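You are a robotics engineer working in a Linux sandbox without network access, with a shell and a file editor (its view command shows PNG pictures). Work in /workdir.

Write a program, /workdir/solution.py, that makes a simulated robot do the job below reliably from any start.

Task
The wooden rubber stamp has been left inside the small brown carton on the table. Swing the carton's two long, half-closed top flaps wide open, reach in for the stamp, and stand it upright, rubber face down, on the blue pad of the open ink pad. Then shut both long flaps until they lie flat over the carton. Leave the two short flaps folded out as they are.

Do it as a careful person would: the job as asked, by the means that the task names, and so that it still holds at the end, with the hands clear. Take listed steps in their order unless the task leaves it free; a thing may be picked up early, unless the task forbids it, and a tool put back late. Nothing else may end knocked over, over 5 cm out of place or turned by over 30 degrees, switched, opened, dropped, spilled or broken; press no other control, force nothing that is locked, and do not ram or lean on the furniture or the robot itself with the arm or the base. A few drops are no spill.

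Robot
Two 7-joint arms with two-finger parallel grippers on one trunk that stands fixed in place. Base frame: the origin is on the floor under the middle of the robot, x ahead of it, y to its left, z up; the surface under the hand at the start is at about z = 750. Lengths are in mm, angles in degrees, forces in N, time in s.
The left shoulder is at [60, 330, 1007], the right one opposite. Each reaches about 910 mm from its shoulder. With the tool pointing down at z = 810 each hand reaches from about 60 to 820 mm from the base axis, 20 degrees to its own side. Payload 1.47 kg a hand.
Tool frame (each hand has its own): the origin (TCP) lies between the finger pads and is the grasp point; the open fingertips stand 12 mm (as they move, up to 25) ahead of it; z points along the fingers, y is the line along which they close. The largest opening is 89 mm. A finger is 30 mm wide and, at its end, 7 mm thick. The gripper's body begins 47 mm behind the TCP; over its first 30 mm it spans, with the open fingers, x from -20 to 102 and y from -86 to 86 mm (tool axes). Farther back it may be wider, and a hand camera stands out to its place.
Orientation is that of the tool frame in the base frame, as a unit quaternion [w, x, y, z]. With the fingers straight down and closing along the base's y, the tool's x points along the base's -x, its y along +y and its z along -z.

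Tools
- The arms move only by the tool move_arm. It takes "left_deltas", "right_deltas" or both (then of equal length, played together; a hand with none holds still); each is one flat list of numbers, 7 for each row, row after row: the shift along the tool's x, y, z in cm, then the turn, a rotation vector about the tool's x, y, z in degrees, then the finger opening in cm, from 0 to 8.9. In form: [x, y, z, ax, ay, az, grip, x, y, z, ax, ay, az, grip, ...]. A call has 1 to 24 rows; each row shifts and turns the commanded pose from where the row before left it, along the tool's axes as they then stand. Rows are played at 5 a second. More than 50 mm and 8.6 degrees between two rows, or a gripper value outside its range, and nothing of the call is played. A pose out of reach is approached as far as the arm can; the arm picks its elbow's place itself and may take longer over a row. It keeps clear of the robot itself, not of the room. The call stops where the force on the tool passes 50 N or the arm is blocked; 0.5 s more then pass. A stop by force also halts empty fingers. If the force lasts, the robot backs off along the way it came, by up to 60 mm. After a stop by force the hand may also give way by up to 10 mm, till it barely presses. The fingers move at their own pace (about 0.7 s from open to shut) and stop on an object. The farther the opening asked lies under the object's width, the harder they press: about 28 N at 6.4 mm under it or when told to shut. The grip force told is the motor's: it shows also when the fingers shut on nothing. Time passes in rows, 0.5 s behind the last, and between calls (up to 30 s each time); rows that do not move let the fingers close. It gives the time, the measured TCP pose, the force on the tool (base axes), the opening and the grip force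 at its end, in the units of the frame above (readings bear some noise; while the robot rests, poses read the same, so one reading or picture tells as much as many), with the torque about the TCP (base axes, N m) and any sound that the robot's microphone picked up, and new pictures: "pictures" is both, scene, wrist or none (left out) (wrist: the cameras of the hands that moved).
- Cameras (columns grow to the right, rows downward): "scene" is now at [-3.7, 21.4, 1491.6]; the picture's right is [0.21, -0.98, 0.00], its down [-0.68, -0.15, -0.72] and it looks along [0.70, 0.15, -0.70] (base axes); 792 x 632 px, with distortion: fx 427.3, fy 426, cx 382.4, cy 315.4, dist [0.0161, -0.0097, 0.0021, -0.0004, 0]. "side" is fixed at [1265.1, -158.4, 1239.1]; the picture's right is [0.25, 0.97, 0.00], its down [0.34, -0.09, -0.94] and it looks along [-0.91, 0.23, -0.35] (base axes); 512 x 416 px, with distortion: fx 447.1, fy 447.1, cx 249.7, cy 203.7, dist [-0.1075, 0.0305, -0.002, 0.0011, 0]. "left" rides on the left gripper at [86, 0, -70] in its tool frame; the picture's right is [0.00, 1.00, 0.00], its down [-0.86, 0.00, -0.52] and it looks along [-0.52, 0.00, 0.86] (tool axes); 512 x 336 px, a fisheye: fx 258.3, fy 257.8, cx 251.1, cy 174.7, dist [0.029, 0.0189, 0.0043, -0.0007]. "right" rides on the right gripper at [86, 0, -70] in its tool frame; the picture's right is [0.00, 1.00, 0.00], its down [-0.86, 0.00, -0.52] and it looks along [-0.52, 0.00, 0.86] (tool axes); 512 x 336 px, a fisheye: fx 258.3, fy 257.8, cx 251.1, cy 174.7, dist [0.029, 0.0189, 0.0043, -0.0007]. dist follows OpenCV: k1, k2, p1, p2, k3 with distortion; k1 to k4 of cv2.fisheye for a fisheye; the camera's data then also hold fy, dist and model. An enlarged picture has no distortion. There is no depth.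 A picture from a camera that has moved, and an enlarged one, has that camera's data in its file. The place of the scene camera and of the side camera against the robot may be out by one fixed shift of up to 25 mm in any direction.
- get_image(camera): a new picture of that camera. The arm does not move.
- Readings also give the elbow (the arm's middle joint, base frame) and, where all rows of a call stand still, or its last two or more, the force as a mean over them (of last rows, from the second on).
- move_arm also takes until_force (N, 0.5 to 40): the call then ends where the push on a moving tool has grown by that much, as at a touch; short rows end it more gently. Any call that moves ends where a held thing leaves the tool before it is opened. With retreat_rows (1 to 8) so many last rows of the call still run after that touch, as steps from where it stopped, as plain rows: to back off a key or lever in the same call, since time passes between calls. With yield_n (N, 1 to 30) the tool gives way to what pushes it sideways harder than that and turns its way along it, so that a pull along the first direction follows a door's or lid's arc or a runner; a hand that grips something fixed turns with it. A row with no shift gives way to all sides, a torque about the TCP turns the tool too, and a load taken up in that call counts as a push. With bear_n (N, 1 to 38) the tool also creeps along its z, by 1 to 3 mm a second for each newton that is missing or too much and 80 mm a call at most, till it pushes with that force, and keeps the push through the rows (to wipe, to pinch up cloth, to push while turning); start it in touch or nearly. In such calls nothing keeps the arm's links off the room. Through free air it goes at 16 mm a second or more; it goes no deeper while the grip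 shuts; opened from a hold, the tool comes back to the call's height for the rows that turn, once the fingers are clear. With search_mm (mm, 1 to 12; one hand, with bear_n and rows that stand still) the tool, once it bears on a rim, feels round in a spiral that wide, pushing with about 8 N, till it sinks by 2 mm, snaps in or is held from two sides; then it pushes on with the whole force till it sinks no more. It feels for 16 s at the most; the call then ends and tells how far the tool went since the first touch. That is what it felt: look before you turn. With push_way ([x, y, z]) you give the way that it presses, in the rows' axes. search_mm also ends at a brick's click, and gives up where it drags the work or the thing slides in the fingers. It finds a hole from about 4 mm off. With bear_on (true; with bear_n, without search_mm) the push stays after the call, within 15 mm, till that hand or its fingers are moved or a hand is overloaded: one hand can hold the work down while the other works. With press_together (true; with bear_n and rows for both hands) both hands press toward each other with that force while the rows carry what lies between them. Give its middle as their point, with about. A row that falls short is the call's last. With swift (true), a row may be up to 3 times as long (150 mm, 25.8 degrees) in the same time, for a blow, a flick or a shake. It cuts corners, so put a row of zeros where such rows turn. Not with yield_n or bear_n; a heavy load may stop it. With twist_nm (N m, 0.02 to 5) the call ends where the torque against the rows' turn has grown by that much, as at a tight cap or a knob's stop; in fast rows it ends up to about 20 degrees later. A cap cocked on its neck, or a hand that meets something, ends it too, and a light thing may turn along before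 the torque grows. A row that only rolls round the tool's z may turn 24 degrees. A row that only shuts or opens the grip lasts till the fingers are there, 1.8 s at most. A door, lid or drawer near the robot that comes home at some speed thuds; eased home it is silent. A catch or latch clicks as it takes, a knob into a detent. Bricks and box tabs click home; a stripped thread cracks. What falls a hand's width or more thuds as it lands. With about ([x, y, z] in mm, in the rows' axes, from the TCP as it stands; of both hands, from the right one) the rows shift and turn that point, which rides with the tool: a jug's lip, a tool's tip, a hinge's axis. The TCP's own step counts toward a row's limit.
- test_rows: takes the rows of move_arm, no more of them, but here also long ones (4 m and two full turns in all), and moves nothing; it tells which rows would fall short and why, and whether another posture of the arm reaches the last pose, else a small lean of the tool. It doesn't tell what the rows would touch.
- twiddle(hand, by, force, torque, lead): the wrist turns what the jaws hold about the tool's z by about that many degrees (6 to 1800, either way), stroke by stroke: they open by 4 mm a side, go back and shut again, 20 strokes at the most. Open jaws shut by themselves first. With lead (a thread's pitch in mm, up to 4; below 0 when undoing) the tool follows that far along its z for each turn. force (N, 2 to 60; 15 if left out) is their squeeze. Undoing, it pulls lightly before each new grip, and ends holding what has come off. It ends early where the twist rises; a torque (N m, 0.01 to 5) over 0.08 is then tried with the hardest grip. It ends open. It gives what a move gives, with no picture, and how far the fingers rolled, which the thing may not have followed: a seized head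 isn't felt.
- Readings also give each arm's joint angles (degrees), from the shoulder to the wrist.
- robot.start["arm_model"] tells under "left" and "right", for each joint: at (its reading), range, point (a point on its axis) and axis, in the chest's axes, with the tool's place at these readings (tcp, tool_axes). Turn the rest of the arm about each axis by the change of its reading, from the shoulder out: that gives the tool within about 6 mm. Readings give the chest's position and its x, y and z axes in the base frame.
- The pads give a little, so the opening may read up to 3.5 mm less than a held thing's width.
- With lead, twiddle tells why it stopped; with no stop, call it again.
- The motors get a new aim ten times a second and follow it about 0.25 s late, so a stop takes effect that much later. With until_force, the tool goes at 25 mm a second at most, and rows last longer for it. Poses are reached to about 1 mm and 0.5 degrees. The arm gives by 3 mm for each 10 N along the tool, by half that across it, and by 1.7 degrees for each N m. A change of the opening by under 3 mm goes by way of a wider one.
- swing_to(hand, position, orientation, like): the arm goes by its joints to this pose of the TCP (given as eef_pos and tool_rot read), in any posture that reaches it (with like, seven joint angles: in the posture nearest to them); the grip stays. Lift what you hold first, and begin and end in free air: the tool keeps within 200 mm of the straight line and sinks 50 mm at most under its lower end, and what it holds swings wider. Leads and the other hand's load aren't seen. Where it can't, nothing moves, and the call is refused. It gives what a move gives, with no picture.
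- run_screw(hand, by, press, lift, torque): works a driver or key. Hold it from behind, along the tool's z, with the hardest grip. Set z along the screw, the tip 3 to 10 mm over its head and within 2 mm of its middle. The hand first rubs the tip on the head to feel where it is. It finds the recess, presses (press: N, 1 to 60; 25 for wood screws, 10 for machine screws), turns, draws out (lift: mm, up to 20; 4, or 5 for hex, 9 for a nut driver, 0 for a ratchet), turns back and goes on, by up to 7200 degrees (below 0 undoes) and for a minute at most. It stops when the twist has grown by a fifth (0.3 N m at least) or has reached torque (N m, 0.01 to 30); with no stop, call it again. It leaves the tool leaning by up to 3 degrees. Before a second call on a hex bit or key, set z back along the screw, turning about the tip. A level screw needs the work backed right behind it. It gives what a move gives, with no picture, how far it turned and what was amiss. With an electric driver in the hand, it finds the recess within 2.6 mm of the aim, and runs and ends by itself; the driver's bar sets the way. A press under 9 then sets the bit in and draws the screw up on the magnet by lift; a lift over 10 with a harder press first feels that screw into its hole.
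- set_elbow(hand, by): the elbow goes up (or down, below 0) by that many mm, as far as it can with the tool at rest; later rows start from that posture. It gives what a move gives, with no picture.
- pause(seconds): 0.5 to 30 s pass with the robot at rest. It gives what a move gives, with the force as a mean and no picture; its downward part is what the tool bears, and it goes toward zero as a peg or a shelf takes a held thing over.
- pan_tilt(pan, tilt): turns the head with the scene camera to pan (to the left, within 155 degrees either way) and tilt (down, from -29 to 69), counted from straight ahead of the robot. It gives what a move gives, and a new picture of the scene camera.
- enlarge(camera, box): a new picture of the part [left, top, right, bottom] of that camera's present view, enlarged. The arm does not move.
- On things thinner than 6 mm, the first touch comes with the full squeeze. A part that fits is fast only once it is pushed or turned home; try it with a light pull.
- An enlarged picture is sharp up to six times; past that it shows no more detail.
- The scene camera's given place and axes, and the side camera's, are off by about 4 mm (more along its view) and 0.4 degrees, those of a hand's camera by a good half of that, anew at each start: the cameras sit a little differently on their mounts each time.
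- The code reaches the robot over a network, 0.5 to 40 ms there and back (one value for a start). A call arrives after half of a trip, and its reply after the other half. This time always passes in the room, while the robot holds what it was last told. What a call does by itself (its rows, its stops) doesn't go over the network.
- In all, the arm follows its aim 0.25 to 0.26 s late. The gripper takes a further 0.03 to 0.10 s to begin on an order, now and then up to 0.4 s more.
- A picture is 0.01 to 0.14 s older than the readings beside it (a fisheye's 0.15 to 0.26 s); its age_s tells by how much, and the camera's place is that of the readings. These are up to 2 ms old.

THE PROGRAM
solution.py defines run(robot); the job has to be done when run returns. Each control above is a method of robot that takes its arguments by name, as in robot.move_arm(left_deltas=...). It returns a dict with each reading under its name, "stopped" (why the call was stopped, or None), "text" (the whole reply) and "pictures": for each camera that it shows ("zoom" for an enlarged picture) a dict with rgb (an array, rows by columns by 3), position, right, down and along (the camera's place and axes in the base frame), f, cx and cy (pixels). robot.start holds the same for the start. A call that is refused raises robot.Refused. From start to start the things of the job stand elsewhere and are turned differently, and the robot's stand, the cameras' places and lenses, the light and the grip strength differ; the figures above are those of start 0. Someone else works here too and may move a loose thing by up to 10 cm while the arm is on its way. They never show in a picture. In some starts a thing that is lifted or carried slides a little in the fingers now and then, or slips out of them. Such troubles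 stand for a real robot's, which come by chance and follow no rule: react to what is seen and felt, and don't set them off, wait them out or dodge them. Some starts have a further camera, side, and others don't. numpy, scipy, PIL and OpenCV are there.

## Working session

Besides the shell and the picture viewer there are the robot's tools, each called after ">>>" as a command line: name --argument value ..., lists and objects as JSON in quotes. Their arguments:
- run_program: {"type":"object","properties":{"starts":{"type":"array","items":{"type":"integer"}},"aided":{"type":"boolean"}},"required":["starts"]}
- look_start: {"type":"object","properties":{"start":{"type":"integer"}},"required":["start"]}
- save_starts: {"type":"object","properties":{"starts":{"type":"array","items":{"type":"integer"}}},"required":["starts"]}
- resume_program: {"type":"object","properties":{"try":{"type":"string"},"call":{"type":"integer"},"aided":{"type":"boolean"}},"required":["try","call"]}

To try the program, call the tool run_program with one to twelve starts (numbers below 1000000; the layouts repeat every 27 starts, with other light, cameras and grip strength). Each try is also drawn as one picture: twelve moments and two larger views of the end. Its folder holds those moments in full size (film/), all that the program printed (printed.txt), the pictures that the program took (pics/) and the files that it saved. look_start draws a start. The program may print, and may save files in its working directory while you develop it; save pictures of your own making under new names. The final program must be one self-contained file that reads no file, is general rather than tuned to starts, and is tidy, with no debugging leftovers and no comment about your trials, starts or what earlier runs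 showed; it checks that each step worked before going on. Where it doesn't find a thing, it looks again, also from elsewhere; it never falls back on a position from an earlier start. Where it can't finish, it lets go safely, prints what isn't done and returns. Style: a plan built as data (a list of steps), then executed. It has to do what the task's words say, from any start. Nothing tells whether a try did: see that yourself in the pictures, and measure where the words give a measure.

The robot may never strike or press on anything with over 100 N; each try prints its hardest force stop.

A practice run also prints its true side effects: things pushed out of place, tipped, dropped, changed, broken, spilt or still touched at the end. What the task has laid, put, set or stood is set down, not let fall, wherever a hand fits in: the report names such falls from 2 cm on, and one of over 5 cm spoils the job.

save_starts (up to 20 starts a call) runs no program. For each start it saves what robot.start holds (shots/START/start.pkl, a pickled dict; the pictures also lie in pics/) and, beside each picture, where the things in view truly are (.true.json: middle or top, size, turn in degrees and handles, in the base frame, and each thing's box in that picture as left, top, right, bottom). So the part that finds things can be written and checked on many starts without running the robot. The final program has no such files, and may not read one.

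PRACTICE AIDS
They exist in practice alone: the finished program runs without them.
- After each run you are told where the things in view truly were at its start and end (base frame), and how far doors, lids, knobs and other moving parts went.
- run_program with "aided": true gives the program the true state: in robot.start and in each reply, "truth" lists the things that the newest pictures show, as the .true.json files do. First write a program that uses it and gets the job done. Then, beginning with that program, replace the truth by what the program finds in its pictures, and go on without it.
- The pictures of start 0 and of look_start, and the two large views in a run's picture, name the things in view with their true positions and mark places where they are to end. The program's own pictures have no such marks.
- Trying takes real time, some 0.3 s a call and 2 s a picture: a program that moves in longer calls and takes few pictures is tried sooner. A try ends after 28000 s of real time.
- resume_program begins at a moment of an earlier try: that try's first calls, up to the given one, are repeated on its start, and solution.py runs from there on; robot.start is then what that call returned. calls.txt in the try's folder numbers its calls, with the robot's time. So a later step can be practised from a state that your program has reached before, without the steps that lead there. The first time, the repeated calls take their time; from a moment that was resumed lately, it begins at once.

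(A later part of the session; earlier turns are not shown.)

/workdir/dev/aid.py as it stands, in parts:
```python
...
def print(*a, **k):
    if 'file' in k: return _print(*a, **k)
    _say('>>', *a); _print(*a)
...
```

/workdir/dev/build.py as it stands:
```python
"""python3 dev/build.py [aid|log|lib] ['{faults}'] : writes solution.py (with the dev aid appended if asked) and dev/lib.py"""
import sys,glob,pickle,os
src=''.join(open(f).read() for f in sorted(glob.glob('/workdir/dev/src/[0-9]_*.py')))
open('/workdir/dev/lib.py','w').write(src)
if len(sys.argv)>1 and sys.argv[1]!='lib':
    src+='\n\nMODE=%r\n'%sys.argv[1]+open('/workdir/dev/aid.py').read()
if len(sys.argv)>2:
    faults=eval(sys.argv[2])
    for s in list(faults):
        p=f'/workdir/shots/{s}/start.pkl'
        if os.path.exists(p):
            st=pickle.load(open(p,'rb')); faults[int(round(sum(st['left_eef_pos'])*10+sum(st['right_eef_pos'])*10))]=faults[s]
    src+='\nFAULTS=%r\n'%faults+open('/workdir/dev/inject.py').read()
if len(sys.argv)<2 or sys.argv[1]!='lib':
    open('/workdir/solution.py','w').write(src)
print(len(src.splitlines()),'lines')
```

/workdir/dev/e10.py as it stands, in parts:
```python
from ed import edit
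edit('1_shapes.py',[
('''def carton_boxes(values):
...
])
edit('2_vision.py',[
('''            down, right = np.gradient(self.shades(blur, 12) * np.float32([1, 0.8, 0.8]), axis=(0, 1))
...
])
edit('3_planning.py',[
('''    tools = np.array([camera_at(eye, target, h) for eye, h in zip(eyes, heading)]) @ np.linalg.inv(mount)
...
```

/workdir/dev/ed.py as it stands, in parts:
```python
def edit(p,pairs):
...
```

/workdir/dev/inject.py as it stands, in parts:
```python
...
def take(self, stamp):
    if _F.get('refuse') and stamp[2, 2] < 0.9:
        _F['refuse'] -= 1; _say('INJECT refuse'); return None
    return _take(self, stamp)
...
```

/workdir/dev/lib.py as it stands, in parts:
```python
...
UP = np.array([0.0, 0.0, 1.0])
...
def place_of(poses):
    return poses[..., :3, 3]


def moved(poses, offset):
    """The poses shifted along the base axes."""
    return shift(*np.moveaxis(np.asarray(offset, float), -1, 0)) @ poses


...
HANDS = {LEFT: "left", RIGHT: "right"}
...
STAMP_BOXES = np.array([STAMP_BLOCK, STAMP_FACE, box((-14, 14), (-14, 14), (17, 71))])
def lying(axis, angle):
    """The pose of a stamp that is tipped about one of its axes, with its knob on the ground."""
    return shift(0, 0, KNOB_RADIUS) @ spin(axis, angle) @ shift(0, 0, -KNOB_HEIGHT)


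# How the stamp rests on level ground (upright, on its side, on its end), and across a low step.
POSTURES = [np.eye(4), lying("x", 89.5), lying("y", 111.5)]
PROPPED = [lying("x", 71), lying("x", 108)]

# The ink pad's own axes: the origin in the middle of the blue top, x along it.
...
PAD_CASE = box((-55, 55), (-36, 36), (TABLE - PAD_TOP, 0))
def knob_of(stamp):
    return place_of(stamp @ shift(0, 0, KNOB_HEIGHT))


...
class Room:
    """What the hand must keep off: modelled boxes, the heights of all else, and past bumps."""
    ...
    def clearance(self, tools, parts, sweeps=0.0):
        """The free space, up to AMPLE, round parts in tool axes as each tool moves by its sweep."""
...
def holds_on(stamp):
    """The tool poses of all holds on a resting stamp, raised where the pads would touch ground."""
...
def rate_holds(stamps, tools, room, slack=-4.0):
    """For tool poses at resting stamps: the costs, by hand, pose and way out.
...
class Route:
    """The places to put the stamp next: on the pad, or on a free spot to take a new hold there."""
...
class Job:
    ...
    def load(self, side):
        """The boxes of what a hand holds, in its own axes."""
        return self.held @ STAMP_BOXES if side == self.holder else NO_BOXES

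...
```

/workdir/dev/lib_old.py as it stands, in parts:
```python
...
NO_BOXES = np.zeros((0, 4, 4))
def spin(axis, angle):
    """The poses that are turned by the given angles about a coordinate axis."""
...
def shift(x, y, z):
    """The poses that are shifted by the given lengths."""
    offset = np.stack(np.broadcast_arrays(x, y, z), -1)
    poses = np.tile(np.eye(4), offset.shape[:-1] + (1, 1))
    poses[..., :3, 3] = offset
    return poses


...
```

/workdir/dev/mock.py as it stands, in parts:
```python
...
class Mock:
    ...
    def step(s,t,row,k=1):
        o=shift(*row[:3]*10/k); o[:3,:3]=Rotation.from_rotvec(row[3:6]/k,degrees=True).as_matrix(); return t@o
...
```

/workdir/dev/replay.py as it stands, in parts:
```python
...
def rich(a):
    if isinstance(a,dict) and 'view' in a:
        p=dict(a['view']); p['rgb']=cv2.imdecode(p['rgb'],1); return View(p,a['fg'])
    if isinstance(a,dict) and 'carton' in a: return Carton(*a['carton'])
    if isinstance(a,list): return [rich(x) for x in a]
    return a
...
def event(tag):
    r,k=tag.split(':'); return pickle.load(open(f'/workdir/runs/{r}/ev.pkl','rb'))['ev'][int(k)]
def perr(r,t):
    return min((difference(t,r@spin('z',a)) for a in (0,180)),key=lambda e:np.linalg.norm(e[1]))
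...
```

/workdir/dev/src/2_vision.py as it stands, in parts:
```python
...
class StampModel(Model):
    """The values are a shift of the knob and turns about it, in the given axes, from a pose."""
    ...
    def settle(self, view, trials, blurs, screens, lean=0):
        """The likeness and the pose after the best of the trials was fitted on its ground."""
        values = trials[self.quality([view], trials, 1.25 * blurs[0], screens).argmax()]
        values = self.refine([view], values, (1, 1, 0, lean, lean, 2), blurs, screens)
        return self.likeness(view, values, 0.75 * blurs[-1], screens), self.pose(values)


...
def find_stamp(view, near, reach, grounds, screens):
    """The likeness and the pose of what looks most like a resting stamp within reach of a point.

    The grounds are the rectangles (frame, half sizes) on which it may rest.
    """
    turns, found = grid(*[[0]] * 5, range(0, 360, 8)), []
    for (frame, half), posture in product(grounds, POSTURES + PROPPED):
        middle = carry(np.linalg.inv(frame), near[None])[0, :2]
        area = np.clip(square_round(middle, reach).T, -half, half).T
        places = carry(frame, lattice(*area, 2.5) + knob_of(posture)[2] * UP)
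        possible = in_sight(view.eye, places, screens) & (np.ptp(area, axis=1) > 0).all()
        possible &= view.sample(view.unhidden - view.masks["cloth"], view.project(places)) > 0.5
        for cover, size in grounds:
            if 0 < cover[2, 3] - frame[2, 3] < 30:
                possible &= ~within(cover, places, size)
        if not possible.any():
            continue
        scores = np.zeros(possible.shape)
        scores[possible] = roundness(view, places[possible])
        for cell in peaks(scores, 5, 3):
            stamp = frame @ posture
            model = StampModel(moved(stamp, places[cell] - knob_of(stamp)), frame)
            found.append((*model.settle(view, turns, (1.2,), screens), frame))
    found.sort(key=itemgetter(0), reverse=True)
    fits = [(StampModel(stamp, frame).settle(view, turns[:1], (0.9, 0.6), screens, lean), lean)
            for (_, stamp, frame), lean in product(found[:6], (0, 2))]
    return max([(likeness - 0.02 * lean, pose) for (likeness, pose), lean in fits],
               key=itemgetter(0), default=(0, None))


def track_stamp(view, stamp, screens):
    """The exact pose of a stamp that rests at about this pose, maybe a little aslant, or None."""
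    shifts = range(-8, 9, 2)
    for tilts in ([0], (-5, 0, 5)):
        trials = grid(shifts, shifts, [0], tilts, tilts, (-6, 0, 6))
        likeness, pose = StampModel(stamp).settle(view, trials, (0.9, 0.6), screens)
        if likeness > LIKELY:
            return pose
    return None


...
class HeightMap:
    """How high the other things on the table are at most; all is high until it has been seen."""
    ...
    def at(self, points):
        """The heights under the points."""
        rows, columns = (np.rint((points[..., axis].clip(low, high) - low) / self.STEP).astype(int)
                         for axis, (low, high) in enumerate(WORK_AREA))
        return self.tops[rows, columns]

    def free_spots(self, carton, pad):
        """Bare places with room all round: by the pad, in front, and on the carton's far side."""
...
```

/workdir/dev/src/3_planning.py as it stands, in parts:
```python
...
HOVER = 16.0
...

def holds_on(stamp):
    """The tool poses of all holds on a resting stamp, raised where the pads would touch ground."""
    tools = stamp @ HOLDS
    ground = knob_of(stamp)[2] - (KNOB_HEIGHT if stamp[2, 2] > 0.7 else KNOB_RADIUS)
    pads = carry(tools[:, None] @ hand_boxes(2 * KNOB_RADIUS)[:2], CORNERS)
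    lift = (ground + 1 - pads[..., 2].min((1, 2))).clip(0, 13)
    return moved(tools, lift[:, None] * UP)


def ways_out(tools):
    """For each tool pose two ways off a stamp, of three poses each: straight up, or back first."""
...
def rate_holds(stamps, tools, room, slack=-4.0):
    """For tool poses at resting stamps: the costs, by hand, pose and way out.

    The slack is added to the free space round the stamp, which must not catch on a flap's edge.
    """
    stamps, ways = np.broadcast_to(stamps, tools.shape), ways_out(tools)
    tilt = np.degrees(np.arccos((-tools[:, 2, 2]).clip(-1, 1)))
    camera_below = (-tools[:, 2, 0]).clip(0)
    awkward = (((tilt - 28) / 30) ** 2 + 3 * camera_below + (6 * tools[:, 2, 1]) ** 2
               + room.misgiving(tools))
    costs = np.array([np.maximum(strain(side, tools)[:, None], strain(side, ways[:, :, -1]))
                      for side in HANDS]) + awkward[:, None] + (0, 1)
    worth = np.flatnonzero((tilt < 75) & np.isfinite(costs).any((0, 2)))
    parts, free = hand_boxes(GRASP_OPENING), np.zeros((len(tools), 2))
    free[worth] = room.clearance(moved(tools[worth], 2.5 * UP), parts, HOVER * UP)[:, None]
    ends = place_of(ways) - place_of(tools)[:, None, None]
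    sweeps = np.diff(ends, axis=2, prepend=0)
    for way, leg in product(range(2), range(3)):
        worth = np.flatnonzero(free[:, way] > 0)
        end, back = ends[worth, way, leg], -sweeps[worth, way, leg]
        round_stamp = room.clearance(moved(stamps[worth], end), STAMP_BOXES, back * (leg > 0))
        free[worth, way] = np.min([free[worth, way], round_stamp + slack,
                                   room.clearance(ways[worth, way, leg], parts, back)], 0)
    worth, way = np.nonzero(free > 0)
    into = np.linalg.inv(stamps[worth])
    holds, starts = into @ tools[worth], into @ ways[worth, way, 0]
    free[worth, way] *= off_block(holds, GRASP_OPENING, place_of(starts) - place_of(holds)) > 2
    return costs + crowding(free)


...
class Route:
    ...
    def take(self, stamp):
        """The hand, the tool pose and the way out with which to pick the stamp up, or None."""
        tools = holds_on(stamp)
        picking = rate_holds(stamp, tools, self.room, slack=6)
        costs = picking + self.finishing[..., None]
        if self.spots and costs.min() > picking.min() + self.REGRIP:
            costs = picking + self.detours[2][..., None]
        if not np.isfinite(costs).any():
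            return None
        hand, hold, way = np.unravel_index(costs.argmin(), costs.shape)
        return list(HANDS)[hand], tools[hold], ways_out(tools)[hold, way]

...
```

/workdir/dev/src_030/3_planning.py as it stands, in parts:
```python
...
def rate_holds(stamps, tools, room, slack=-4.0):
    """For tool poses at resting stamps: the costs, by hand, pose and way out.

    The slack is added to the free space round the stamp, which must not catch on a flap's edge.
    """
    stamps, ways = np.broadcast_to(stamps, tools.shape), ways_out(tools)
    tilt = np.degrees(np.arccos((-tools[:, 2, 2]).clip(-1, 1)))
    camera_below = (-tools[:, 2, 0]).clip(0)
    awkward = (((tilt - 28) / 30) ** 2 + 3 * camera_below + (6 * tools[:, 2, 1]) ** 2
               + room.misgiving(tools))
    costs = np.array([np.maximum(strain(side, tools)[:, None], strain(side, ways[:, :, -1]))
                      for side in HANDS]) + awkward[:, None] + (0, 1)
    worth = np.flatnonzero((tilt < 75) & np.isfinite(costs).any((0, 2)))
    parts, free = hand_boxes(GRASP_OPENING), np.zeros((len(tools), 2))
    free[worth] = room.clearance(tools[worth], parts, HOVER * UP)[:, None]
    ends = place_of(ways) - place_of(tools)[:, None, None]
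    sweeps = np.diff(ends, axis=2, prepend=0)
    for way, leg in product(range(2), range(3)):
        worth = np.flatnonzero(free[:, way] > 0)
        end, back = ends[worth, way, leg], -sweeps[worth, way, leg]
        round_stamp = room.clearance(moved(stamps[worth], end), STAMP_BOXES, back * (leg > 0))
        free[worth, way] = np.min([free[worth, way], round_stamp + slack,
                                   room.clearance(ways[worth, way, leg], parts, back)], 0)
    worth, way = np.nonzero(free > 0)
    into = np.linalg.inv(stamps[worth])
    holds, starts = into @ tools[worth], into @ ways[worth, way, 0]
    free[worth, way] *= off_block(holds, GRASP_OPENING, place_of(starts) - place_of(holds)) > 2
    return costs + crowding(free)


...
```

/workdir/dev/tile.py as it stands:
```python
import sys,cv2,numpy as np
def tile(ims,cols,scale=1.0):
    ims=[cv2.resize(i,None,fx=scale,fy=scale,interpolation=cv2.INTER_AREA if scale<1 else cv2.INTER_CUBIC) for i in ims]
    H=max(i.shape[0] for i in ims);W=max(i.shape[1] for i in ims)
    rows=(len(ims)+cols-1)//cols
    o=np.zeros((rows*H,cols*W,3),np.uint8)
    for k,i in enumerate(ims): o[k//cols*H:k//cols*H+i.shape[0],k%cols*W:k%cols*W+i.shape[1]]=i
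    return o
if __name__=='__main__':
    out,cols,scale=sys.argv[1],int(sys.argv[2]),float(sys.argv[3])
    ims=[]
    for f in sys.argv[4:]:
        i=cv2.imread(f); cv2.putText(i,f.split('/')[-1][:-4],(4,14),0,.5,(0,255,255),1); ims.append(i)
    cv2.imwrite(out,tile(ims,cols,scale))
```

```bash
cd /workdir/dev && cat > t_sum.py <<'E'
import re,numpy as np,sys
rows=[]
for l in open('/tmp/a0.txt').read().splitlines()+open('/tmp/a1.txt').read().splitlines():
    m=re.findall(r'q([\d.]+) k *(\d+) a *(\d+)',l)
    if len(m)!=2: print('??',l[:150]); continue
    rows.append((l.split()[0],l.split()[1],np.array(m,float),l))
for j,n in enumerate(('old','new')):
    good=np.array([r[2][j] for r in rows if r[2][j][1]<12 and r[2][j][2]<15]); bad=np.array([r[2][j] for r in rows if not(r[2][j][1]<12 and r[2][j][2]<15)])
    print(n,'good',len(good),'q',np.percentile(good[:,0],[0,5,10,25,50]),'>.35',(good[:,0]>.35).sum(),'ang',np.percentile(good[:,2],[50,75,90,97,100]),'| bad',len(bad),np.sort(bad[:,0])[-10:],'>.23',(bad[:,0]>.23).sum())
for r in rows:
    o,n=r[2]
    if r[1]=='POS' and (n[1]>=12 or n[2]>=5 or n[0]<.3) or (n[1]>12 and n[0]>.3): print(r[3])
E
python3 t_sum.py
```

```text
old good 212 q [0.18  0.27  0.321 0.36  0.39 ] >.35 162 ang [ 1.  2.  4.  7. 13.] | bad 152 [0.27 0.27 0.27 0.27 0.28 0.28 0.29 0.3  0.31 0.32] >.23 35
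new good 220 q [0.26 0.33 0.34 0.37 0.39] >.35 183 ang [ 1.  2.  3.  7. 11.] | bad 144 [0.27 0.27 0.28 0.28 0.3  0.3  0.32 0.32 0.32 0.33] >.23 38
020_start0:13        POS r100 tilt 87 | q0.30 k  1 a  2 4s | q0.32 k  1 a 16 8s
020_start0:15        POS r125 tilt 87 | q0.24 k  1 a  2 6s | q0.26 k  3 a  3 11s
020_start2:14        POS r125 tilt 90 | q0.16 k242 a 74 6s | q0.20 k242 a 42 12s
020_start2:16        POS r125 tilt 90 | q0.18 k104 a 91 6s | q0.22 k183 a101 12s
020_start2:22        POS r125 tilt 90 | q0.24 k151 a163 6s | q0.24 k151 a164 11s
020_start2:35        POS r100 tilt 87 | q0.45 k  2 a  4 3s | q0.46 k  3 a  7 6s
020_start4:12        POS r100 tilt  8 | q0.22 k218 a130 4s | q0.23 k217 a130 8s
020_start4:16        POS r125 tilt  8 | q0.23 k151 a106 6s | q0.24 k150 a105 12s
020_start4:87        POS r100 tilt110 | q0.21 k128 a125 2s | q0.22 k152 a114 5s
020_start4:89        POS r125 tilt110 | q0.19 k220 a107 4s | q0.22 k241 a 71 8s
020_start4:164       POS r125 tilt110 | q0.23 k222 a141 5s | q0.24 k222 a142 10s
020_start4:167       POS r100 tilt110 | q0.21 k  3 a 36 3s | q0.21 k  3 a 36 6s
020_start4:177       POS r100 tilt110 | q0.40 k  2 a  7 4s | q0.40 k  2 a  7 8s
025_start169257:18   POS r120 tilt 11 | q0.23 k 57 a122 4s | q0.24 k 56 a121 8s
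025_start169257:20   POS r 60 tilt 11 | q0.20 k 50 a104 4s | q0.20 k 56 a120 9s
025_start169257:22   POS r 60 tilt 11 | q0.22 k 76 a120 4s | q0.23 k 76 a120 8s
027_start1080:14     POS r120 tilt  0 | q0.29 k  2 a  0 3s | q0.29 k  2 a  0 6s
030_start13:15       POS r120 tilt 87 | q0.21 k  4 a  4 5s | q0.23 k  7 a 21 9s
030_start13:17       POS r 60 tilt 87 | q0.32 k  2 a  2 3s | q0.29 k  2 a  8 7s
030_start13:24       POS r120 tilt 87 | q0.44 k  0 a  2 3s | q0.44 k  1 a  5 7s
030_start5:111       POS r 60 tilt  6 | q0.21 k 48 a112 3s | q0.19 k 45 a112 6s
030_start5:114       POS r120 tilt  6 | q0.22 k 44 a113 3s | q0.22 k 43 a113 6s
030_start9:30        POS r120 tilt110 | q0.45 k  3 a  7 2s | q0.46 k  3 a  7 5s
030_start9:38        POS r120 tilt110 | q0.34 k  3 a  8 3s | q0.34 k  3 a  8 7s
030_start9:43        POS r120 tilt110 | q0.35 k  5 a  8 3s | q0.39 k  2 a  7 6s
030_start9:54        POS r120 tilt110 | q0.39 k  2 a  6 2s | q0.39 k  2 a  6 4s
020_start0:14        POS r100 tilt 87 | q0.21 k  5 a163 5s | q0.30 k  1 a 16 8s
020_start2:8         POS r125 tilt  0 | q0.27 k  4 a  0 6s | q0.27 k  4 a  0 11s
020_start2:15        POS r125 tilt 90 | q0.18 k191 a 81 7s | q0.18 k192 a 80 13s
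020_start2:17        POS r125 tilt 90 | q0.21 k176 a102 6s | q0.23 k176 a103 12s
020_start2:23        POS r125 tilt 90 | q0.20 k261 a122 6s | q0.24 k261 a 96 11s
020_start4:11        POS r100 tilt  8 | q0.27 k196 a121 4s | q0.27 k195 a120 7s
020_start4:15        POS r125 tilt  8 | q0.21 k 35 a118 7s | q0.21 k 77 a 70 12s
020_start4:43        POS r 70 tilt  8 | q0.20 k 37 a106 3s | q0.21 k191 a131 5s
020_start4:86        POS r100 tilt110 | q0.21 k124 a 69 2s | q0.21 k124 a 69 6s
020_start4:88        POS r125 tilt110 | q0.26 k184 a126 4s | q0.26 k184 a125 8s
020_start4:161       neg r100 tilt110 | q0.17 k204 a 95 4s | q0.32 k204 a 76 8s
020_start4:163       POS r125 tilt110 | q0.18 k  3 a 13 6s | q0.19 k169 a 88 10s
020_start4:176       POS r100 tilt110 | q0.23 k  4 a  9 4s | q0.37 k  2 a  7 8s
020_start4:180       POS r100 tilt110 | q0.38 k  2 a  6 4s | q0.38 k  2 a  6 8s
020_start5:13        POS r100 tilt 87 | q0.25 k 39 a 97 4s | q0.25 k 39 a 97 9s
020_start9:14        POS r100 tilt 87 | q0.30 k  2 a  2 5s | q0.32 k  2 a 16 11s
025_start169257:19   POS r 60 tilt 11 | q0.24 k 52 a117 4s | q0.31 k  5 a 11 8s
025_start169257:23   POS r 60 tilt 11 | q0.22 k 84 a108 4s | q0.22 k 55 a123 8s
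030_start13:16       POS r120 tilt 87 | q0.25 k  4 a  2 4s | q0.28 k  8 a 21 8s
030_start5:28        neg r120 tilt110 | q0.31 k123 a107 3s | q0.33 k123 a104 6s
030_start5:108       POS r120 tilt  6 | q0.20 k 45 a112 3s | q0.20 k 45 a112 6s
030_start5:173       POS r120 tilt  6 | q0.20 k138 a112 2s | q0.22 k 45 a112 5s
030_start9:26        POS r120 tilt110 | q0.41 k  2 a  7 4s | q0.42 k  2 a  7 7s
030_start9:34        POS r120 tilt110 | q0.36 k  3 a  7 2s | q0.37 k  3 a  7 5s
030_start9:39        POS r 60 tilt110 | q0.48 k  3 a  7 2s | q0.47 k  3 a  7 4s
030_start9:49        POS r120 tilt110 | q0.39 k  2 a  6 2s | q0.39 k  2 a  6 4s
030_start9:60        POS r120 tilt110 | q0.43 k  3 a  6 2s | q0.45 k  2 a  6 4s
```

```bash
cd /workdir/dev && export OMP_NUM_THREADS=1 OPENBLAS_NUM_THREADS=1 && cat > t_prop4.py <<'E'
from replay import *
k0=int(sys.argv[1])
P=lib.PROPPED
tags=['030_start5:%d'%k for k in (11,14,20,21,22,23,24,25,100,101,102)]+['020_start0:13','020_start0:14','020_start9:14','030_start13:15','030_start13:16','030_start13:17','025_start169257:18','025_start169257:19']
for tag in tags[k0::2]:
    e=event(tag); a=rich(e['args']); t=e['truth']; line='%-20s %s'%(tag,knob_of(t))
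    for pr in ([],P[1:],P):
        lib.PROPPED=pr; q,st=find_stamp(*a)
        line+=' | q%.2f k%3.0f a%3.0f t%3.0f'%(q,np.linalg.norm(knob_of(st)-knob_of(t)),np.linalg.norm(perr(st,t)[1]),np.degrees(np.arccos(st[2,2].clip(-1,1))))
    print(line,flush=True)
E
(timeout 550 python3 t_prop4.py 0 > /tmp/b0.txt 2>&1 &  timeout 550 python3 t_prop4.py 1 > /tmp/b1.txt 2>&1; wait); cat /tmp/b0.txt /tmp/b1.txt | sort -V
```

```text
020_start0:13        [ 611. -103.  770.] | q0.31 k  1 a  2 t 90 | q0.31 k  1 a  2 t 90 | q0.32 k  1 a 16 t 71
020_start0:14        [ 611. -103.  770.] | q0.21 k147 a 93 t110 | q0.28 k  2 a 15 t103 | q0.30 k  1 a 16 t 71
020_start9:14        [553. -54. 770.] | q0.31 k  2 a 13 t100 | q0.31 k  2 a 13 t100 | q0.32 k  2 a 16 t 71
025_start169257:18   [688. 168. 825.] | q0.24 k 56 a121 t112 | q0.24 k 56 a121 t112 | q0.24 k 56 a121 t112
025_start169257:19   [688. 168. 825.] | q0.31 k  5 a 11 t  8 | q0.31 k  5 a 11 t  8 | q0.31 k  5 a 11 t  8
030_start5:11        [582. 314. 765.] | q0.46 k  4 a  2 t108 | q0.49 k  3 a  3 t108 | q0.49 k  3 a  3 t108
030_start5:14        [582. 314. 765.] | q0.23 k  3 a 26 t 90 | q0.47 k  3 a  3 t108 | q0.47 k  3 a  3 t108
030_start5:20        [582. 314. 765.] | q0.24 k  3 a 14 t 96 | q0.47 k  4 a  2 t108 | q0.47 k  4 a  2 t108
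030_start5:21        [582. 314. 765.] | q0.24 k 76 a 91 t112 | q0.48 k  4 a  2 t108 | q0.48 k  4 a  2 t108
030_start5:22        [582. 314. 765.] | q0.27 k  4 a 21 t 90 | q0.46 k  4 a  3 t108 | q0.46 k  4 a  3 t108
030_start5:23        [582. 314. 765.] | q0.26 k  4 a 26 t 85 | q0.44 k  3 a  2 t108 | q0.44 k  3 a  2 t108
030_start5:24        [582. 314. 765.] | q0.25 k 76 a 98 t112 | q0.49 k  4 a  2 t108 | q0.49 k  4 a  2 t108
030_start5:25        [582. 314. 765.] | q0.28 k  4 a 21 t 90 | q0.46 k  4 a  2 t108 | q0.46 k  4 a  2 t108
030_start5:100       [582. 314. 765.] | q0.23 k 76 a 84 t112 | q0.48 k  3 a  3 t108 | q0.48 k  3 a  3 t108
030_start5:101       [582. 314. 765.] | q0.25 k 75 a 91 t112 | q0.48 k  4 a  2 t108 | q0.48 k  4 a  2 t108
030_start5:102       [582. 314. 765.] | q0.29 k  4 a 21 t 90 | q0.46 k  4 a  2 t108 | q0.46 k  4 a  2 t108
030_start13:15       [630. -40. 770.] | q0.22 k  4 a  4 t 90 | q0.23 k  7 a 21 t108 | q0.23 k  7 a 21 t108
030_start13:16       [630. -40. 770.] | q0.25 k  4 a  2 t 90 | q0.28 k  8 a 21 t108 | q0.28 k  8 a 21 t108
030_start13:17       [630. -40. 770.] | q0.29 k  2 a  8 t 92 | q0.29 k  2 a  8 t 92 | q0.29 k  2 a  8 t 92
```

```bash
cd /workdir/dev && export OMP_NUM_THREADS=1 OPENBLAS_NUM_THREADS=1 && python3 - <<'E'
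from ed import edit
edit('1_shapes.py',[('''# How the stamp rests on level ground (upright, on its side, on its end), and across a low step.
POSTURES = [np.eye(4), lying("x", 89.5), lying("y", 111.5)]
PROPPED = [lying("x", 71), lying("x", 108)]
''','''# How the stamp rests on level ground: upright, on its side, on its end.
POSTURES = [np.eye(4), lying("x", 89.5), lying("y", 111.5)]
# How it lies across the ink pad's rim: with its knob on the pad, with its knob on the table.
PROPPED = [lying("x", 71), lying("x", 108)]
''')])
edit('2_vision.py',[('product(grounds, POSTURES + PROPPED):','chain(product(grounds, POSTURES), zip(grounds, PROPPED)):'),
('''on which it may rest.
''','''on which it may rest, pad and table first.
'''),
(('''    fits = [(StampModel(stamp, frame).settle(view, turns[:1]''','''def track_stamp'''),
'''    fits = []
    for (_, stamp, frame), (lean, handicap) in product(found[:6], ((0, 0), (2, 0.06))):
        likeness, pose = StampModel(stamp, frame).settle(view, turns[:1], (0.9, 0.6), screens, lean)
        fits.append((likeness - handicap, pose))
    return max(fits, key=itemgetter(0), default=(0, None))


'''),
('''"""The likeness and the pose after the best of the trials was fitted on its ground."""''',
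'''"""The likeness and the pose of the best trial, fitted on its ground or also leaning."""''')])
E
cd .. && python3 dev/build.py lib && cd dev && sed -i 's/for pr in (\[\],P\[1:\],P)/for pr in (P,)/; s/(11,14,20,21,22,23,24,25,100,101,102)/(11,14,21,24,101,109,110,113,174,175,28,119)/' t_prop4.py && (timeout 550 python3 t_prop4.py 0 > /tmp/b0.txt 2>&1 &  timeout 550 python3 t_prop4.py 1 > /tmp/b1.txt 2>&1; wait); cat /tmp/b0.txt /tmp/b1.txt | sort -V; awk 'length>100' lib.py
```

```text
1818 lines
020_start0:13        [ 611. -103.  770.] | q0.31 k  1 a  2 t 90
020_start0:14        [ 611. -103.  770.] | q0.21 k147 a 93 t110
020_start9:14        [553. -54. 770.] | q0.31 k  2 a  3 t 90
025_start169257:18   [688. 168. 825.] | q0.24 k 56 a121 t112
025_start169257:19   [688. 168. 825.] | q0.29 k  5 a 11 t  8
030_start5:11        [582. 314. 765.] | q0.49 k  3 a  3 t108
030_start5:14        [582. 314. 765.] | q0.47 k  3 a  3 t108
030_start5:21        [582. 314. 765.] | q0.48 k  4 a  2 t108
030_start5:24        [582. 314. 765.] | q0.49 k  4 a  2 t108
030_start5:28        [582. 314. 765.] | q0.31 k123 a108 t112
030_start5:101       [582. 314. 765.] | q0.48 k  4 a  2 t108
030_start5:109       [615. 378. 821.] | q0.36 k  3 a  2 t  5
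030_start5:110       [615. 378. 821.] | q0.35 k  3 a  1 t  6
030_start5:113       [615. 378. 821.] | q0.36 k  4 a  1 t  5
030_start5:119       [615. 378. 821.] | q0.30 k194 a112 t112
030_start5:174       [615. 378. 821.] | q0.36 k  4 a  2 t  5
030_start5:175       [615. 378. 821.] | q0.35 k  4 a  2 t  5
030_start13:15       [630. -40. 770.] | q0.22 k  4 a  4 t 90
030_start13:16       [630. -40. 770.] | q0.25 k  4 a  2 t 90
030_start13:17       [630. -40. 770.] | q0.27 k  2 a  8 t 92
```

```bash
cd /workdir/dev && export OMP_NUM_THREADS=1 OPENBLAS_NUM_THREADS=1 && cat > t_prop5.py <<'E'
from replay import *
d=pickle.load(open('/workdir/runs/030_start5/ev.pkl','rb'))
e=event('030_start5:11'); a=rich(e['args']); q,st=find_stamp(*a); pad=a[3][0][0]
h=HeightMap(); h.tops,h.bare=d['tops'],d['bare']
carton=[rich(x['result']) for x in d['ev'][:11] if x['fn']=='fit_carton'][-1]
room=Room(np.concatenate([carton.boxes,[pad@PAD_CASE]]),h)
r=Route(pad,h.free_spots(carton,pad),room); g=r.take(st)
print(place_of(pad),knob_of(st),g and (g[0],g[1],knob_of(np.linalg.inv(g[1])@st)))
E
python3 t_prop5.py; cat inject.py; (timeout 500 python3 mock.py plain 0 3 > /tmp/m0.txt 2>&1 & timeout 500 python3 mock.py slip 200 204 > /tmp/m1.txt 2>&1; wait); cut -c1-220 /tmp/m0.txt /tmp/m1.txt
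```

```text
[611.9 370.3 764. ] [583.1 317.3 765.5] None
# ---- fault injection (dev only): FAULTS maps a start number to a list of faults
import os, re
_START = int(re.findall(r'start(\d+)', os.getcwd())[-1]) if re.search(r'start\d+', os.getcwd()) else None
_F = {}
_init = Job.__init__
def _job_init(self, robot):
    _init(self, robot)
    key = int(round(sum(robot.start['left_eef_pos']) * 10 + sum(robot.start['right_eef_pos']) * 10))
    _F.update(FAULTS.get(_START) or FAULTS.get(key) or {}); _say('FAULTS', _START, key, _F)
Job.__init__ = _job_init
_travel = Arms.travel
def _drop(self, side, turn):
    if turn: self.follow({side: [self.pose(side) @ spin('y', turn)]})
    self.grip(side, 60); self.grip(side, 0); _say('INJECT drop at', _desc(self.pose(side)))
    raise Snag('injected drop')
def travel(self, side, target, room, load=NO_BOXES, then=()):
    if len(load) and _F.get('drop'):
        share, turn = _F['drop'].pop(0)
        path = self._crossing(side, target, room, np.concatenate([hand_boxes(31), load]))
        poses = subdivide(path[:2], 10, 4)
        self.follow({side: [path[0], poses[int(share * (len(poses) - 1))]]})
        _drop(self, side, turn)
    return _travel(self, side, target, room, load, then)
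Arms.travel = travel
_survey, _pick, _swing = survey, pick_stamp, swing_flaps
_take = Route.take
def take(self, stamp):
    if _F.get('refuse') and stamp[2, 2] < 0.9:
        _F['refuse'] -= 1; _say('INJECT refuse'); return None
    return _take(self, stamp)
Route.take = take
_drag = plan_drag
def plan_drag(stamp, goal, room):
    r = _drag(stamp, goal, room); _say('  drag', r[0], _desc(r[1]), r[2]); return r
def pick_stamp(job, side, tool, way):
    if _F.get('stamp'):
        d = _F.pop('stamp'); job.stamp = moved(job.stamp, d); tool = moved(tool, d); way = moved(way, d); job.last_places = [middle_of(job.stamp)]; _say('INJECT stamp')
    if _F.get('pad'):
        dx, dy, a = _F.pop('pad'); job.pad = moved(job.pad, (dx, dy, 0)) @ spin('z', a); _say('INJECT pad')
    _pick(job, side, tool, way)
def swing_flaps(job, flaps, goal):
    if _F.get('carton') and _F['carton'][0] == goal:
        _, dx, dy, a = _F.pop('carton'); c = job.carton; job.carton = replace(c, x=c.x + dx, y=c.y + dy, yaw=c.yaw + a); _say('INJECT carton')
    _swing(job, flaps, goal)
Traceback (most recent call last):
  File "/workdir/dev/mock.py", line 201, in <module>
    m=Mock(seed,mode); m.install(); t=time.time()
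  File "/workdir/dev/mock.py", line 28, in __init__
    c=T['rubber stamp']['centre']; s.carton=Carton(c[0],c[1],0,42,42); p=T['ink padT']; s.pad=shift(*p['top'])@spin('z',p['yaw'])
      ~^^^^^^^^^^^^^^^^
KeyError: 'rubber stamp'
Traceback (most recent call last):
  File "/workdir/dev/mock.py", line 201, in <module>
    m=Mock(seed,mode); m.install(); t=time.time()
  File "/workdir/dev/mock.py", line 28, in __init__
    c=T['rubber stamp']['centre']; s.carton=Carton(c[0],c[1],0,42,42); p=T['ink padT']; s.pad=shift(*p['top'])@spin('z',p['yaw'])
      ~^^^^^^^^^^^^^^^^
KeyError: 'rubber stamp'
```

```bash
cd /workdir/dev && export OMP_NUM_THREADS=1 OPENBLAS_NUM_THREADS=1 && sed -n 1,40p mock.py | cut -c1-220; sed -n 192,215p mock.py | cut -c1-200; cat >> t_prop5.py <<'E'
print(carton)
tools=holds_on(st); pk=rate_holds(st,tools,room,slack=6); print(np.isfinite(pk).sum(),pk.min())
for name,b in (('nopad',carton.boxes),('nocarton',np.array([pad@PAD_CASE]))):
    pk=rate_holds(st,tools,Room(b,h),slack=6); print(name,np.isfinite(pk).sum(),pk.min())
pk=rate_holds(st,tools,Room(room.boxes,replace_h:=HeightMap()),slack=6)
print(h.at(knob_of(st)+np.array([[0,0,0],[50,0,0],[-50,0,0],[0,50,0],[0,-50,0],[-100,0,0]])))
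print(Room(room.boxes,h).clearance(moved(st,45*UP)[None],STAMP_BOXES))
E
python3 t_prop5.py; grep -n -A14 "find_stamp 102" ../runs/030_start5/log.txt | cut -c1-200
```

```text
"""kinematic mock: python3 dev/mock.py mode first last   (mode: plain, slip, move)"""
import sys,pickle,glob,time,re,io,contextlib
sys.path.insert(0,'/workdir/dev')
import lib
from lib import *
from col import truth
np.set_printoptions(precision=1,suppress=True,linewidth=200)
MAPS={}
for f in sorted(glob.glob('/workdir/runs/02[4-9]*/ev.pkl')+glob.glob('/workdir/runs/03*/ev.pkl')):
    MAPS.setdefault(int(re.findall(r'start(\d+)',f)[0])%27,[]).append(f)
_M={}
def maps(f):
    if f not in _M: d=pickle.load(open(f,'rb')); _M[f]=(d['tops'],d['bare'])
    return _M[f]
def desc(t):
    a=t[:3,2]; return '%s h%d t%d'%(t[:3,3].round().astype(int),heading_of(t[:3,0]+a),np.degrees(np.arccos(-a[2].clip(-1,1))))
def gap(a,b):
    if not len(a) or not len(b): return 99.
    ca,cb=carry(a,CORNERS),carry(b,CORNERS)
    i,j=np.nonzero(((ca.min(1)[:,None]<cb.max(1)[None]+1)&(ca.max(1)[:,None]>cb.min(1)[None]-1)).all(-1))
    return separation(a[i],b[j]).min() if len(i) else 99.
class Refused(Exception): pass
class Mock:
    Refused=Refused
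    def __init__(s,seed,mode):
        s.rng=r=np.random.default_rng(seed); s.layout=seed%27; s.mode=mode
        s.start=pickle.load(open(f'/workdir/shots/{s.layout}/start.pkl','rb')); T=truth(s.layout)
        c=T['rubber stamp']['centre']; s.carton=Carton(c[0],c[1],0,42,42); p=T['ink padT']; s.pad=shift(*p['top'])@spin('z',p['yaw'])
        s.stamp=s.carton.frame@shift(0,0,4)@spin('z',-90); s.holder=None
        dx,dy=c[0]-650,c[1]+90
        s.stacks=np.array([box((368+dx,525+dx),(390+dy,515+dy),(750,912)),box((649+dx,800+dx),(520+dy,630+dy),(750,951))])
        r.integers(len(MAPS[s.layout])); s.map=pickle.load(open('/workdir/dev/maps.pkl','rb'))[s.layout]['new']
        a=Arms(s); s.tool={k:a.pose(k) for k in HANDS}; s.width={k:89. for k in HANDS}; s.mounts=Cameras(s,a).mounts
        s.bias=r.normal(0,1.8,2); s.n=0; s.log=[]; s.notes=[]; s.stopped=None
        s.slips=r.integers(1,3) if mode=='slip' else 0; s.move_at=r.integers(15,75) if mode=='move' else 1e9
    def note(s,t): s.notes.append('%d:%s'%(s.n,t)); s.log.append('   !! '+t)
    def noisy(s,pose,k=1.): return moved(pose,(*(s.bias+s.rng.normal(0,1.2*k,2)),0))@np.eye(4)
    def reply(s,**k):
        s.n+=1; d={'stopped':None,'text':''}
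        for side,h in HANDS.items():
        def carve(h,*a): h.tops,h.bare=s.map
        lib.HeightMap.carve=carve
        lib.print=lambda t:(s.log.append('>> '+t),t!='Done.' and s.notes.append('%d:%s'%(s.n,t.split(': ',1)[-1])))
    def verdict(s):
        ok=s.stamp[2,2]>.99 and within(s.pad,carry(s.stamp@STAMP_FACE,CORNERS),PAD_HALF).all() and max(s.carton.left,s.carton.right)<6 and not s.holder
        return 'ok' if ok else 'FAIL'
if __name__=='__main__':
    mode=sys.argv[1]; seeds=range(int(sys.argv[2]),int(sys.argv[3])) if len(sys.argv)>3 else [int(sys.argv[2])]
    for seed in seeds:
        m=Mock(seed,mode); m.install(); t=time.time()
        try: lib.run(m)
        except Exception:
            import traceback; m.notes.append('CRASH '+traceback.format_exc()[-400:])
        notes=[]; 
        for n in m.notes:
            if not notes or n.split(':',1)[-1]!=notes[-1].split(':',1)[-1]: notes.append(n)
        print(mode,seed,'L%d'%m.layout,m.verdict(),m.n,'%.0fs'%(time.time()-t),'; '.join(notes)[:420],flush=True)
        if len(seeds)==1: print('\n'.join(m.log))
[611.9 370.3 764. ] [583.1 317.3 765.5] None
Carton(x=np.float64(649.8000000000002), y=np.float64(-38.88000000000001), yaw=np.float64(-0.06399999999999995), left=np.float64(170.0), right=np.float64(170.0))
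0 inf
nopad 0 inf
nocarton 0 inf
[750. 750. 750. 750. 750. 750.]
[25.]
273:  find_stamp 102 err [  2.1   6.9 -19.2] [21.  -1.   0.3] q0.27 2.8s
274-  fit_pad 103 err [ 0.5 -0.1  0. ] [ 0.   0.  -0.5]  0.3s
275-  409 720s move_ l [578 314 931] h39 t59 w89.0 F1.1 J [ 41   1 -26 136 -92  44 129] e1301 
276-  410 721s move_ l [579 314 931] h40 t59 w48.4 F0.8 J [ 41   2 -26 136 -91  44 129] e1298 
277-  track_stamp 104 err [  2.3   8.2 -19.2] [21.  -1.8  0.1]  0.6s
278-  412 727s move_ l [578 315 825] h39 t58 w48.4 F0.7 J [  39   19  -24  134 -102   40  149] e1270 
279-  track_stamp 105 err [  0.9   6.6 -19.2] [21.  -1.7  0.2]  0.6s
280-  414 730s move_ l [577 313 781] h39 t58 w48.4 F0.8 J [  39   27  -24  132 -106   39  157] e1243  knob[-11.4   2.7  11.8] ax[-78.  -2. -63.] tilt 109
281-  415 731s move_ l [577 313 781] h39 t58 w30.5 F1.1 J [  39   27  -24  132 -106   39  157] e1243  knob[-11.2   0.6  12.4] ax[-78.  -2. -63.] tilt 109
282-  416 734s move_ l [578 314 930] h39 t59 w30.5 F1.1 J [ 40   1 -25 136 -92  44 129] e1296  knob[-10.7  -0.6  12.3] ax[-78.  -6. -62.] tilt 109
283-  417 737s move_ l [ 534  435 1194] h39 t59 w30.5 F1.1 J [ 38 -34 -28 128 -74  57  78] e1270  knob[-11.   -0.5  11.9] ax[-77.  -8. -63.] tilt 109
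284-  418 739s swing l [ 497  300 1108] h0 t31 w30.5 F1.1 J [ 10 -31  -4 134  -7  46  10] e1285  knob[-11.    0.1  12.5] ax[-77.  -5. -64.] tilt 81
285-  420 743s move_ l [618 383 979] h58 t30 w30.5 F0.8 J [ -7  37 -13  65  29 101  42] e1212  knob[-11.2  -0.1  12.3] ax[-78.  -2. -63.] tilt 20
286-  421 748s move_ l [620 382 875] h59 t30 w30.5 F1.0 J [ -6  40 -13  76  29  88  36] e1199  knob[-10.9   0.3  12.5] ax[-78.  -2. -63.] tilt 20
287-  fit_held_stamp 106 err [ -4.9 -13.4  -5. ] [17.4  2.8 -0. ]  1.8s
```

```bash
cd /workdir/dev && export OMP_NUM_THREADS=1 OPENBLAS_NUM_THREADS=1 && sed -n 1,12p col.py | cut -c1-200; ls ../shots/0 ../shots/0/pics; cat > t_prop6.py <<'E'
from replay import *
import lib_old
h=HeightMap(); h.tops[:]=750
for name,p in (('side',POSTURES[1]),('end',POSTURES[2]),('108',PROPPED[1]),('71',PROPPED[0])):
    st=shift(560,300,750)@spin('z',130)@p
    for L in (lib_old,lib):
        tools=L.holds_on(st); pk=L.rate_holds(st,tools,L.Room(NO_BOXES,h),slack=6)
        ok=np.isfinite(pk).any((0,2)); b=np.unravel_index(pk.argmin(),pk.shape)[1]
        print(name,ok.sum(),pk.min(),knob_of(np.linalg.inv(tools[b])@st))
E
python3 t_prop6.py
```

```text
import pickle,sys,cv2,numpy as np,json,glob
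sys.path.insert(0,'dev')
from explib import *
np.set_printoptions(precision=2,suppress=True,linewidth=200)
def truth(s):
    T={}
    for f in glob.glob(f'shots/{s}/pics/*.true.json'):
        for t in json.load(open(f))['things']: T[t['name']+('T' if 'top' in t else '')]=t
    return T
if __name__=='__main__':
  rows={}
  for s in sorted(map(int,[p.split('/')[1] for p in glob.glob('shots/*')])):
../shots/0:
pics
start.pkl

../shots/0/pics:
000_left.json
000_left.png
000_left.true.json
000_right.json
000_right.png
000_right.true.json
000_scene.json
000_scene.png
000_scene.true.json
000_side.json
000_side.png
000_side.true.json
side 87 2.6934038555465465 [-4.2  0.  17.2]
side 0 inf [0.1 8.2 6. ]
end 66 2.7503038097008523 [-4.7 -0.  17.9]
end 0 inf [-8.3 -0.  -3.4]
108 70 1.958342462813823 [-0.5 -0.  19. ]
108 0 inf [-3.8 12.4  7.4]
71 0 inf [0.5 1.4 5.8]
71 0 inf [ 4.  12.3  4.6]
```

```bash
cd /workdir/dev && export OMP_NUM_THREADS=1 OPENBLAS_NUM_THREADS=1 && python3 - <<'E'
from ed import edit
edit('3_planning.py',[
('''def holds_on(stamp):
    """The tool poses of all holds on a resting stamp, raised where the pads would touch ground."""''',
'''def holds_on(stamp, gap=3.5):
    """The tool poses of all holds on a resting stamp, raised to keep the pads off the ground."""'''),
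('(ground + 1 - pads','(ground + gap - pads'),
('''room.clearance(moved(tools[worth], 2.5 * UP), parts, HOVER * UP)[:, None]''','''room.clearance(tools[worth], parts, HOVER * UP)[:, None]'''),
('''return list(HANDS)[hand], tools[hold], ways_out(tools)[hold, way]''','''return list(HANDS)[hand], holds_on(stamp, gap=1.0)[hold], ways_out(tools)[hold, way]''')])
E
cd .. && python3 dev/build.py lib && cd dev && python3 t_prop6.py && python3 t_prop5.py | head -5; cd ..; (timeout 500 python3 dev/mock.py plain 0 3 > /tmp/m0.txt 2>&1 & timeout 500 python3 dev/mock.py slip 200 204 > /tmp/m1.txt 2>&1; wait); cut -c1-220 /tmp/m0.txt /tmp/m1.txt
```

```text
1818 lines
side 87 2.6934038555465465 [-4.2  0.  17.2]
side 87 2.9108065644626877 [-4.   0.  16.7]
end 66 2.7503038097008523 [-4.7 -0.  17.9]
end 62 3.226834803254094 [-4.2 -0.  16.7]
108 70 1.958342462813823 [-0.5 -0.  19. ]
108 70 3.1588017837830584 [-4.3 -0.  16.8]
71 0 inf [0.5 1.4 5.8]
71 99 3.1737021498330593 [-3.6 -0.  16.6]
[611.9 370.3 764. ] [583.1 317.3 765.5] (1, array([[  0.5,   0.6,   0.6, 579.7],
       [  0.4,  -0.8,   0.5, 314.4],
       [  0.7,   0. ,  -0.7, 779.6],
       [  0. ,   0. ,   0. ,   1. ]]), array([-7.5, -0. , 12.8]))
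Carton(x=np.float64(649.8000000000002), y=np.float64(-38.88000000000001), yaw=np.float64(-0.06399999999999995), left=np.float64(170.0), right=np.float64(170.0))
plain 0 L0 ok 150 22s 
plain 1 L1 ok 148 21s 
plain 2 L2 ok 148 24s 
slip 200 L11 ok 156 23s 
slip 201 L12 FAIL 389 186s (71 drop in); 72:the stamp has slipped out; 389:stand the stamp on the ink pad; shut both long flaps; leave the stamp standing on the ink pad.
slip 202 L13 ok 147 20s 
slip 203 L14 ok 270 121s (68 drop in); 69:the stamp has slipped out; (85 drop out); 86:the stamp has slipped out
```

```bash
cd /workdir && export OMP_NUM_THREADS=1 OPENBLAS_NUM_THREADS=1 && timeout 500 python3 dev/mock.py slip 201 > /tmp/m1.txt 2>&1; grep -n "\*\*\|>>\|!!" /tmp/m1.txt | cut -c1-160 | head -40; grep -n -A45 "\*\* drop" /tmp/m1.txt | cut -c1-120 | head -70
```

```text
35:   ** drop to [631.6 -30.2 779. ] [ 0.1  0.9 -0.4]
37:>> stand the stamp on the ink pad: the stamp has slipped out
228:>> Not done: stand the stamp on the ink pad; shut both long flaps; leave the stamp standing on the ink pad.
35:   ** drop to [631.6 -30.2 779. ] [ 0.1  0.9 -0.4]
36- 71 l [650 -41 965] h0 t30 w0 
37->> stand the stamp on the ink pad: the stamp has slipped out
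38- 73 l [618 -23 956] h-29 t31 w0 
39- 74 l [618 -23 956] h-29 t31 w89 
40- 76 r [ 553 -295 1096] h2 t32 w0 
41- 78 l [ 553  237 1098] h-2 t32 w89 
42- 80 r [640 -34 993] h29 t19 w0 
43- 81 r [640 -34 859] h29 t19 w0 
44- 82 r [640 -34 845] h29 t19 w0 force hand-block
45- 83 r [654 -35 845] h29 t19 w0 
46- 84 r [668 -37 845] h29 t19 w0 
47- 85 r [682 -39 845] h29 t19 w0 
48- 86 r [682 -39 995] h29 t19 w0 
49- 88 r [ 553 -197 1096] h2 t32 w0 
50- 89 r [ 553 -197 1096] h2 t32 w89 
51- 91 l [ 553  114 1098] h-2 t32 w89 
52- 95 r [ 553 -283 1096] h2 t32 w89 
53- 97 l [604 -13 965] h-29 t31 w89 
54- 99 r [ 553 -283 1096] h2 t32 w0 
55- 101 l [ 553  234 1098] h-2 t32 w89 
56- 103 r [680 -37 992] h29 t19 w0 
57- 104 r [680 -37 858] h29 t19 w0 
58- 105 r [680 -37 844] h29 t19 w0 force hand-block
59- 106 r [667 -37 844] h29 t19 w0 
60- 107 r [654 -38 844] h29 t19 w0 
61- 108 r [640 -39 844] h29 t19 w0 
62- 109 r [640 -39 994] h29 t19 w0 
63- 111 r [ 553 -197 1096] h2 t32 w0 
64- 112 r [ 553 -197 1096] h2 t32 w89 
65- 114 l [ 553  114 1098] h-2 t32 w89 
66- 118 r [ 553 -288 1096] h2 t32 w89 
67- 120 l [644 -18 965] h-29 t31 w89 
68- 123 l [606 -20 965] h-29 t31 w89 
69- 125 r [ 553 -288 1096] h2 t32 w0 
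70- 127 l [ 553  232 1098] h-2 t32 w89 
71- 129 r [641 -42 993] h30 t19 w0 
72- 130 r [641 -42 859] h29 t19 w0 
73- 131 r [641 -42 846] h29 t19 w0 force hand-block
74- 132 r [654 -41 846] h29 t19 w0 
75- 133 r [667 -39 846] h29 t19 w0 
76- 134 r [679 -38 846] h29 t19 w0 
77- 135 r [679 -38 996] h29 t19 w0 
78- 137 r [ 553 -197 1096] h2 t32 w0 
79- 138 r [ 553 -197 1096] h2 t32 w89 
80- 140 l [ 553  114 1098] h-2 t32 w89 
```

```bash
cd /workdir && grep -h FAULTS runs/030_*/log.txt; python3 dev/build.py log "{5:dict(drop=[(0.9,0)]),9:dict(drop=[(0.6,0)]),3:dict(drop=[(0.0,0)]),7:dict(drop=[(1.0,0)]),22:dict(drop=[(0.75,10)]),10:dict(drop=[(0.0,15)])}"; tail -n 30 runs/030_start5/solution.py 2>/dev/null | head -3; grep -h "^FAULTS" runs/030_start5/*.py 2>/dev/null; ls runs/030_start5
```

```text
FAULTS 1 29284 {'drop': [(0, 0)]}
FAULTS 1099 29416 {}
FAULTS 13 29987 {'drop': [(1.0, 0)]}
FAULTS 15 28841 {}
FAULTS 20 28149 {'drop': [(0.0, 25)]}
FAULTS 24 28657 {'drop': [(0.8, 20)]}
FAULTS 5 29408 {'drop': [(0.7, 0)]}
FAULTS 9 29987 {'drop': [(1.0, 0)]}
1961 lines
    raise Snag('injected drop')
def travel(self, side, target, room, load=NO_BOXES, then=()):
    if len(load) and _F.get('drop'):
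FAULTS={1: {'drop': [(0, 0)]}, 5: {'drop': [(0.7, 0)]}, 13: {'drop': [(1.0, 0)]}, 20: {'drop': [(0.0, 25)]}, 24: {'drop': [(0.8, 20)]}, 29284: {'drop': [(0, 0)]}, 29408: {'drop': [(0.7, 0)]}, 29987: {'drop': [(1.0, 0)]}, 28149: {'drop': [(0.0, 25)]}, 28657: {'drop': [(0.8, 20)]}}
calls.txt
ev.pkl
film
film.png
log.txt
pics
printed.txt
solution.py
```

```bash
cd /workdir && python3 dev/build.py log "{5:dict(drop=[(0.7,0)]),9:dict(drop=[(1.0,0)]),3:dict(drop=[(0.0,0)]),7:dict(drop=[(1.0,0)]),22:dict(drop=[(0.85,10)]),10:dict(drop=[(0.0,15)])}"
```

```text
1961 lines
```

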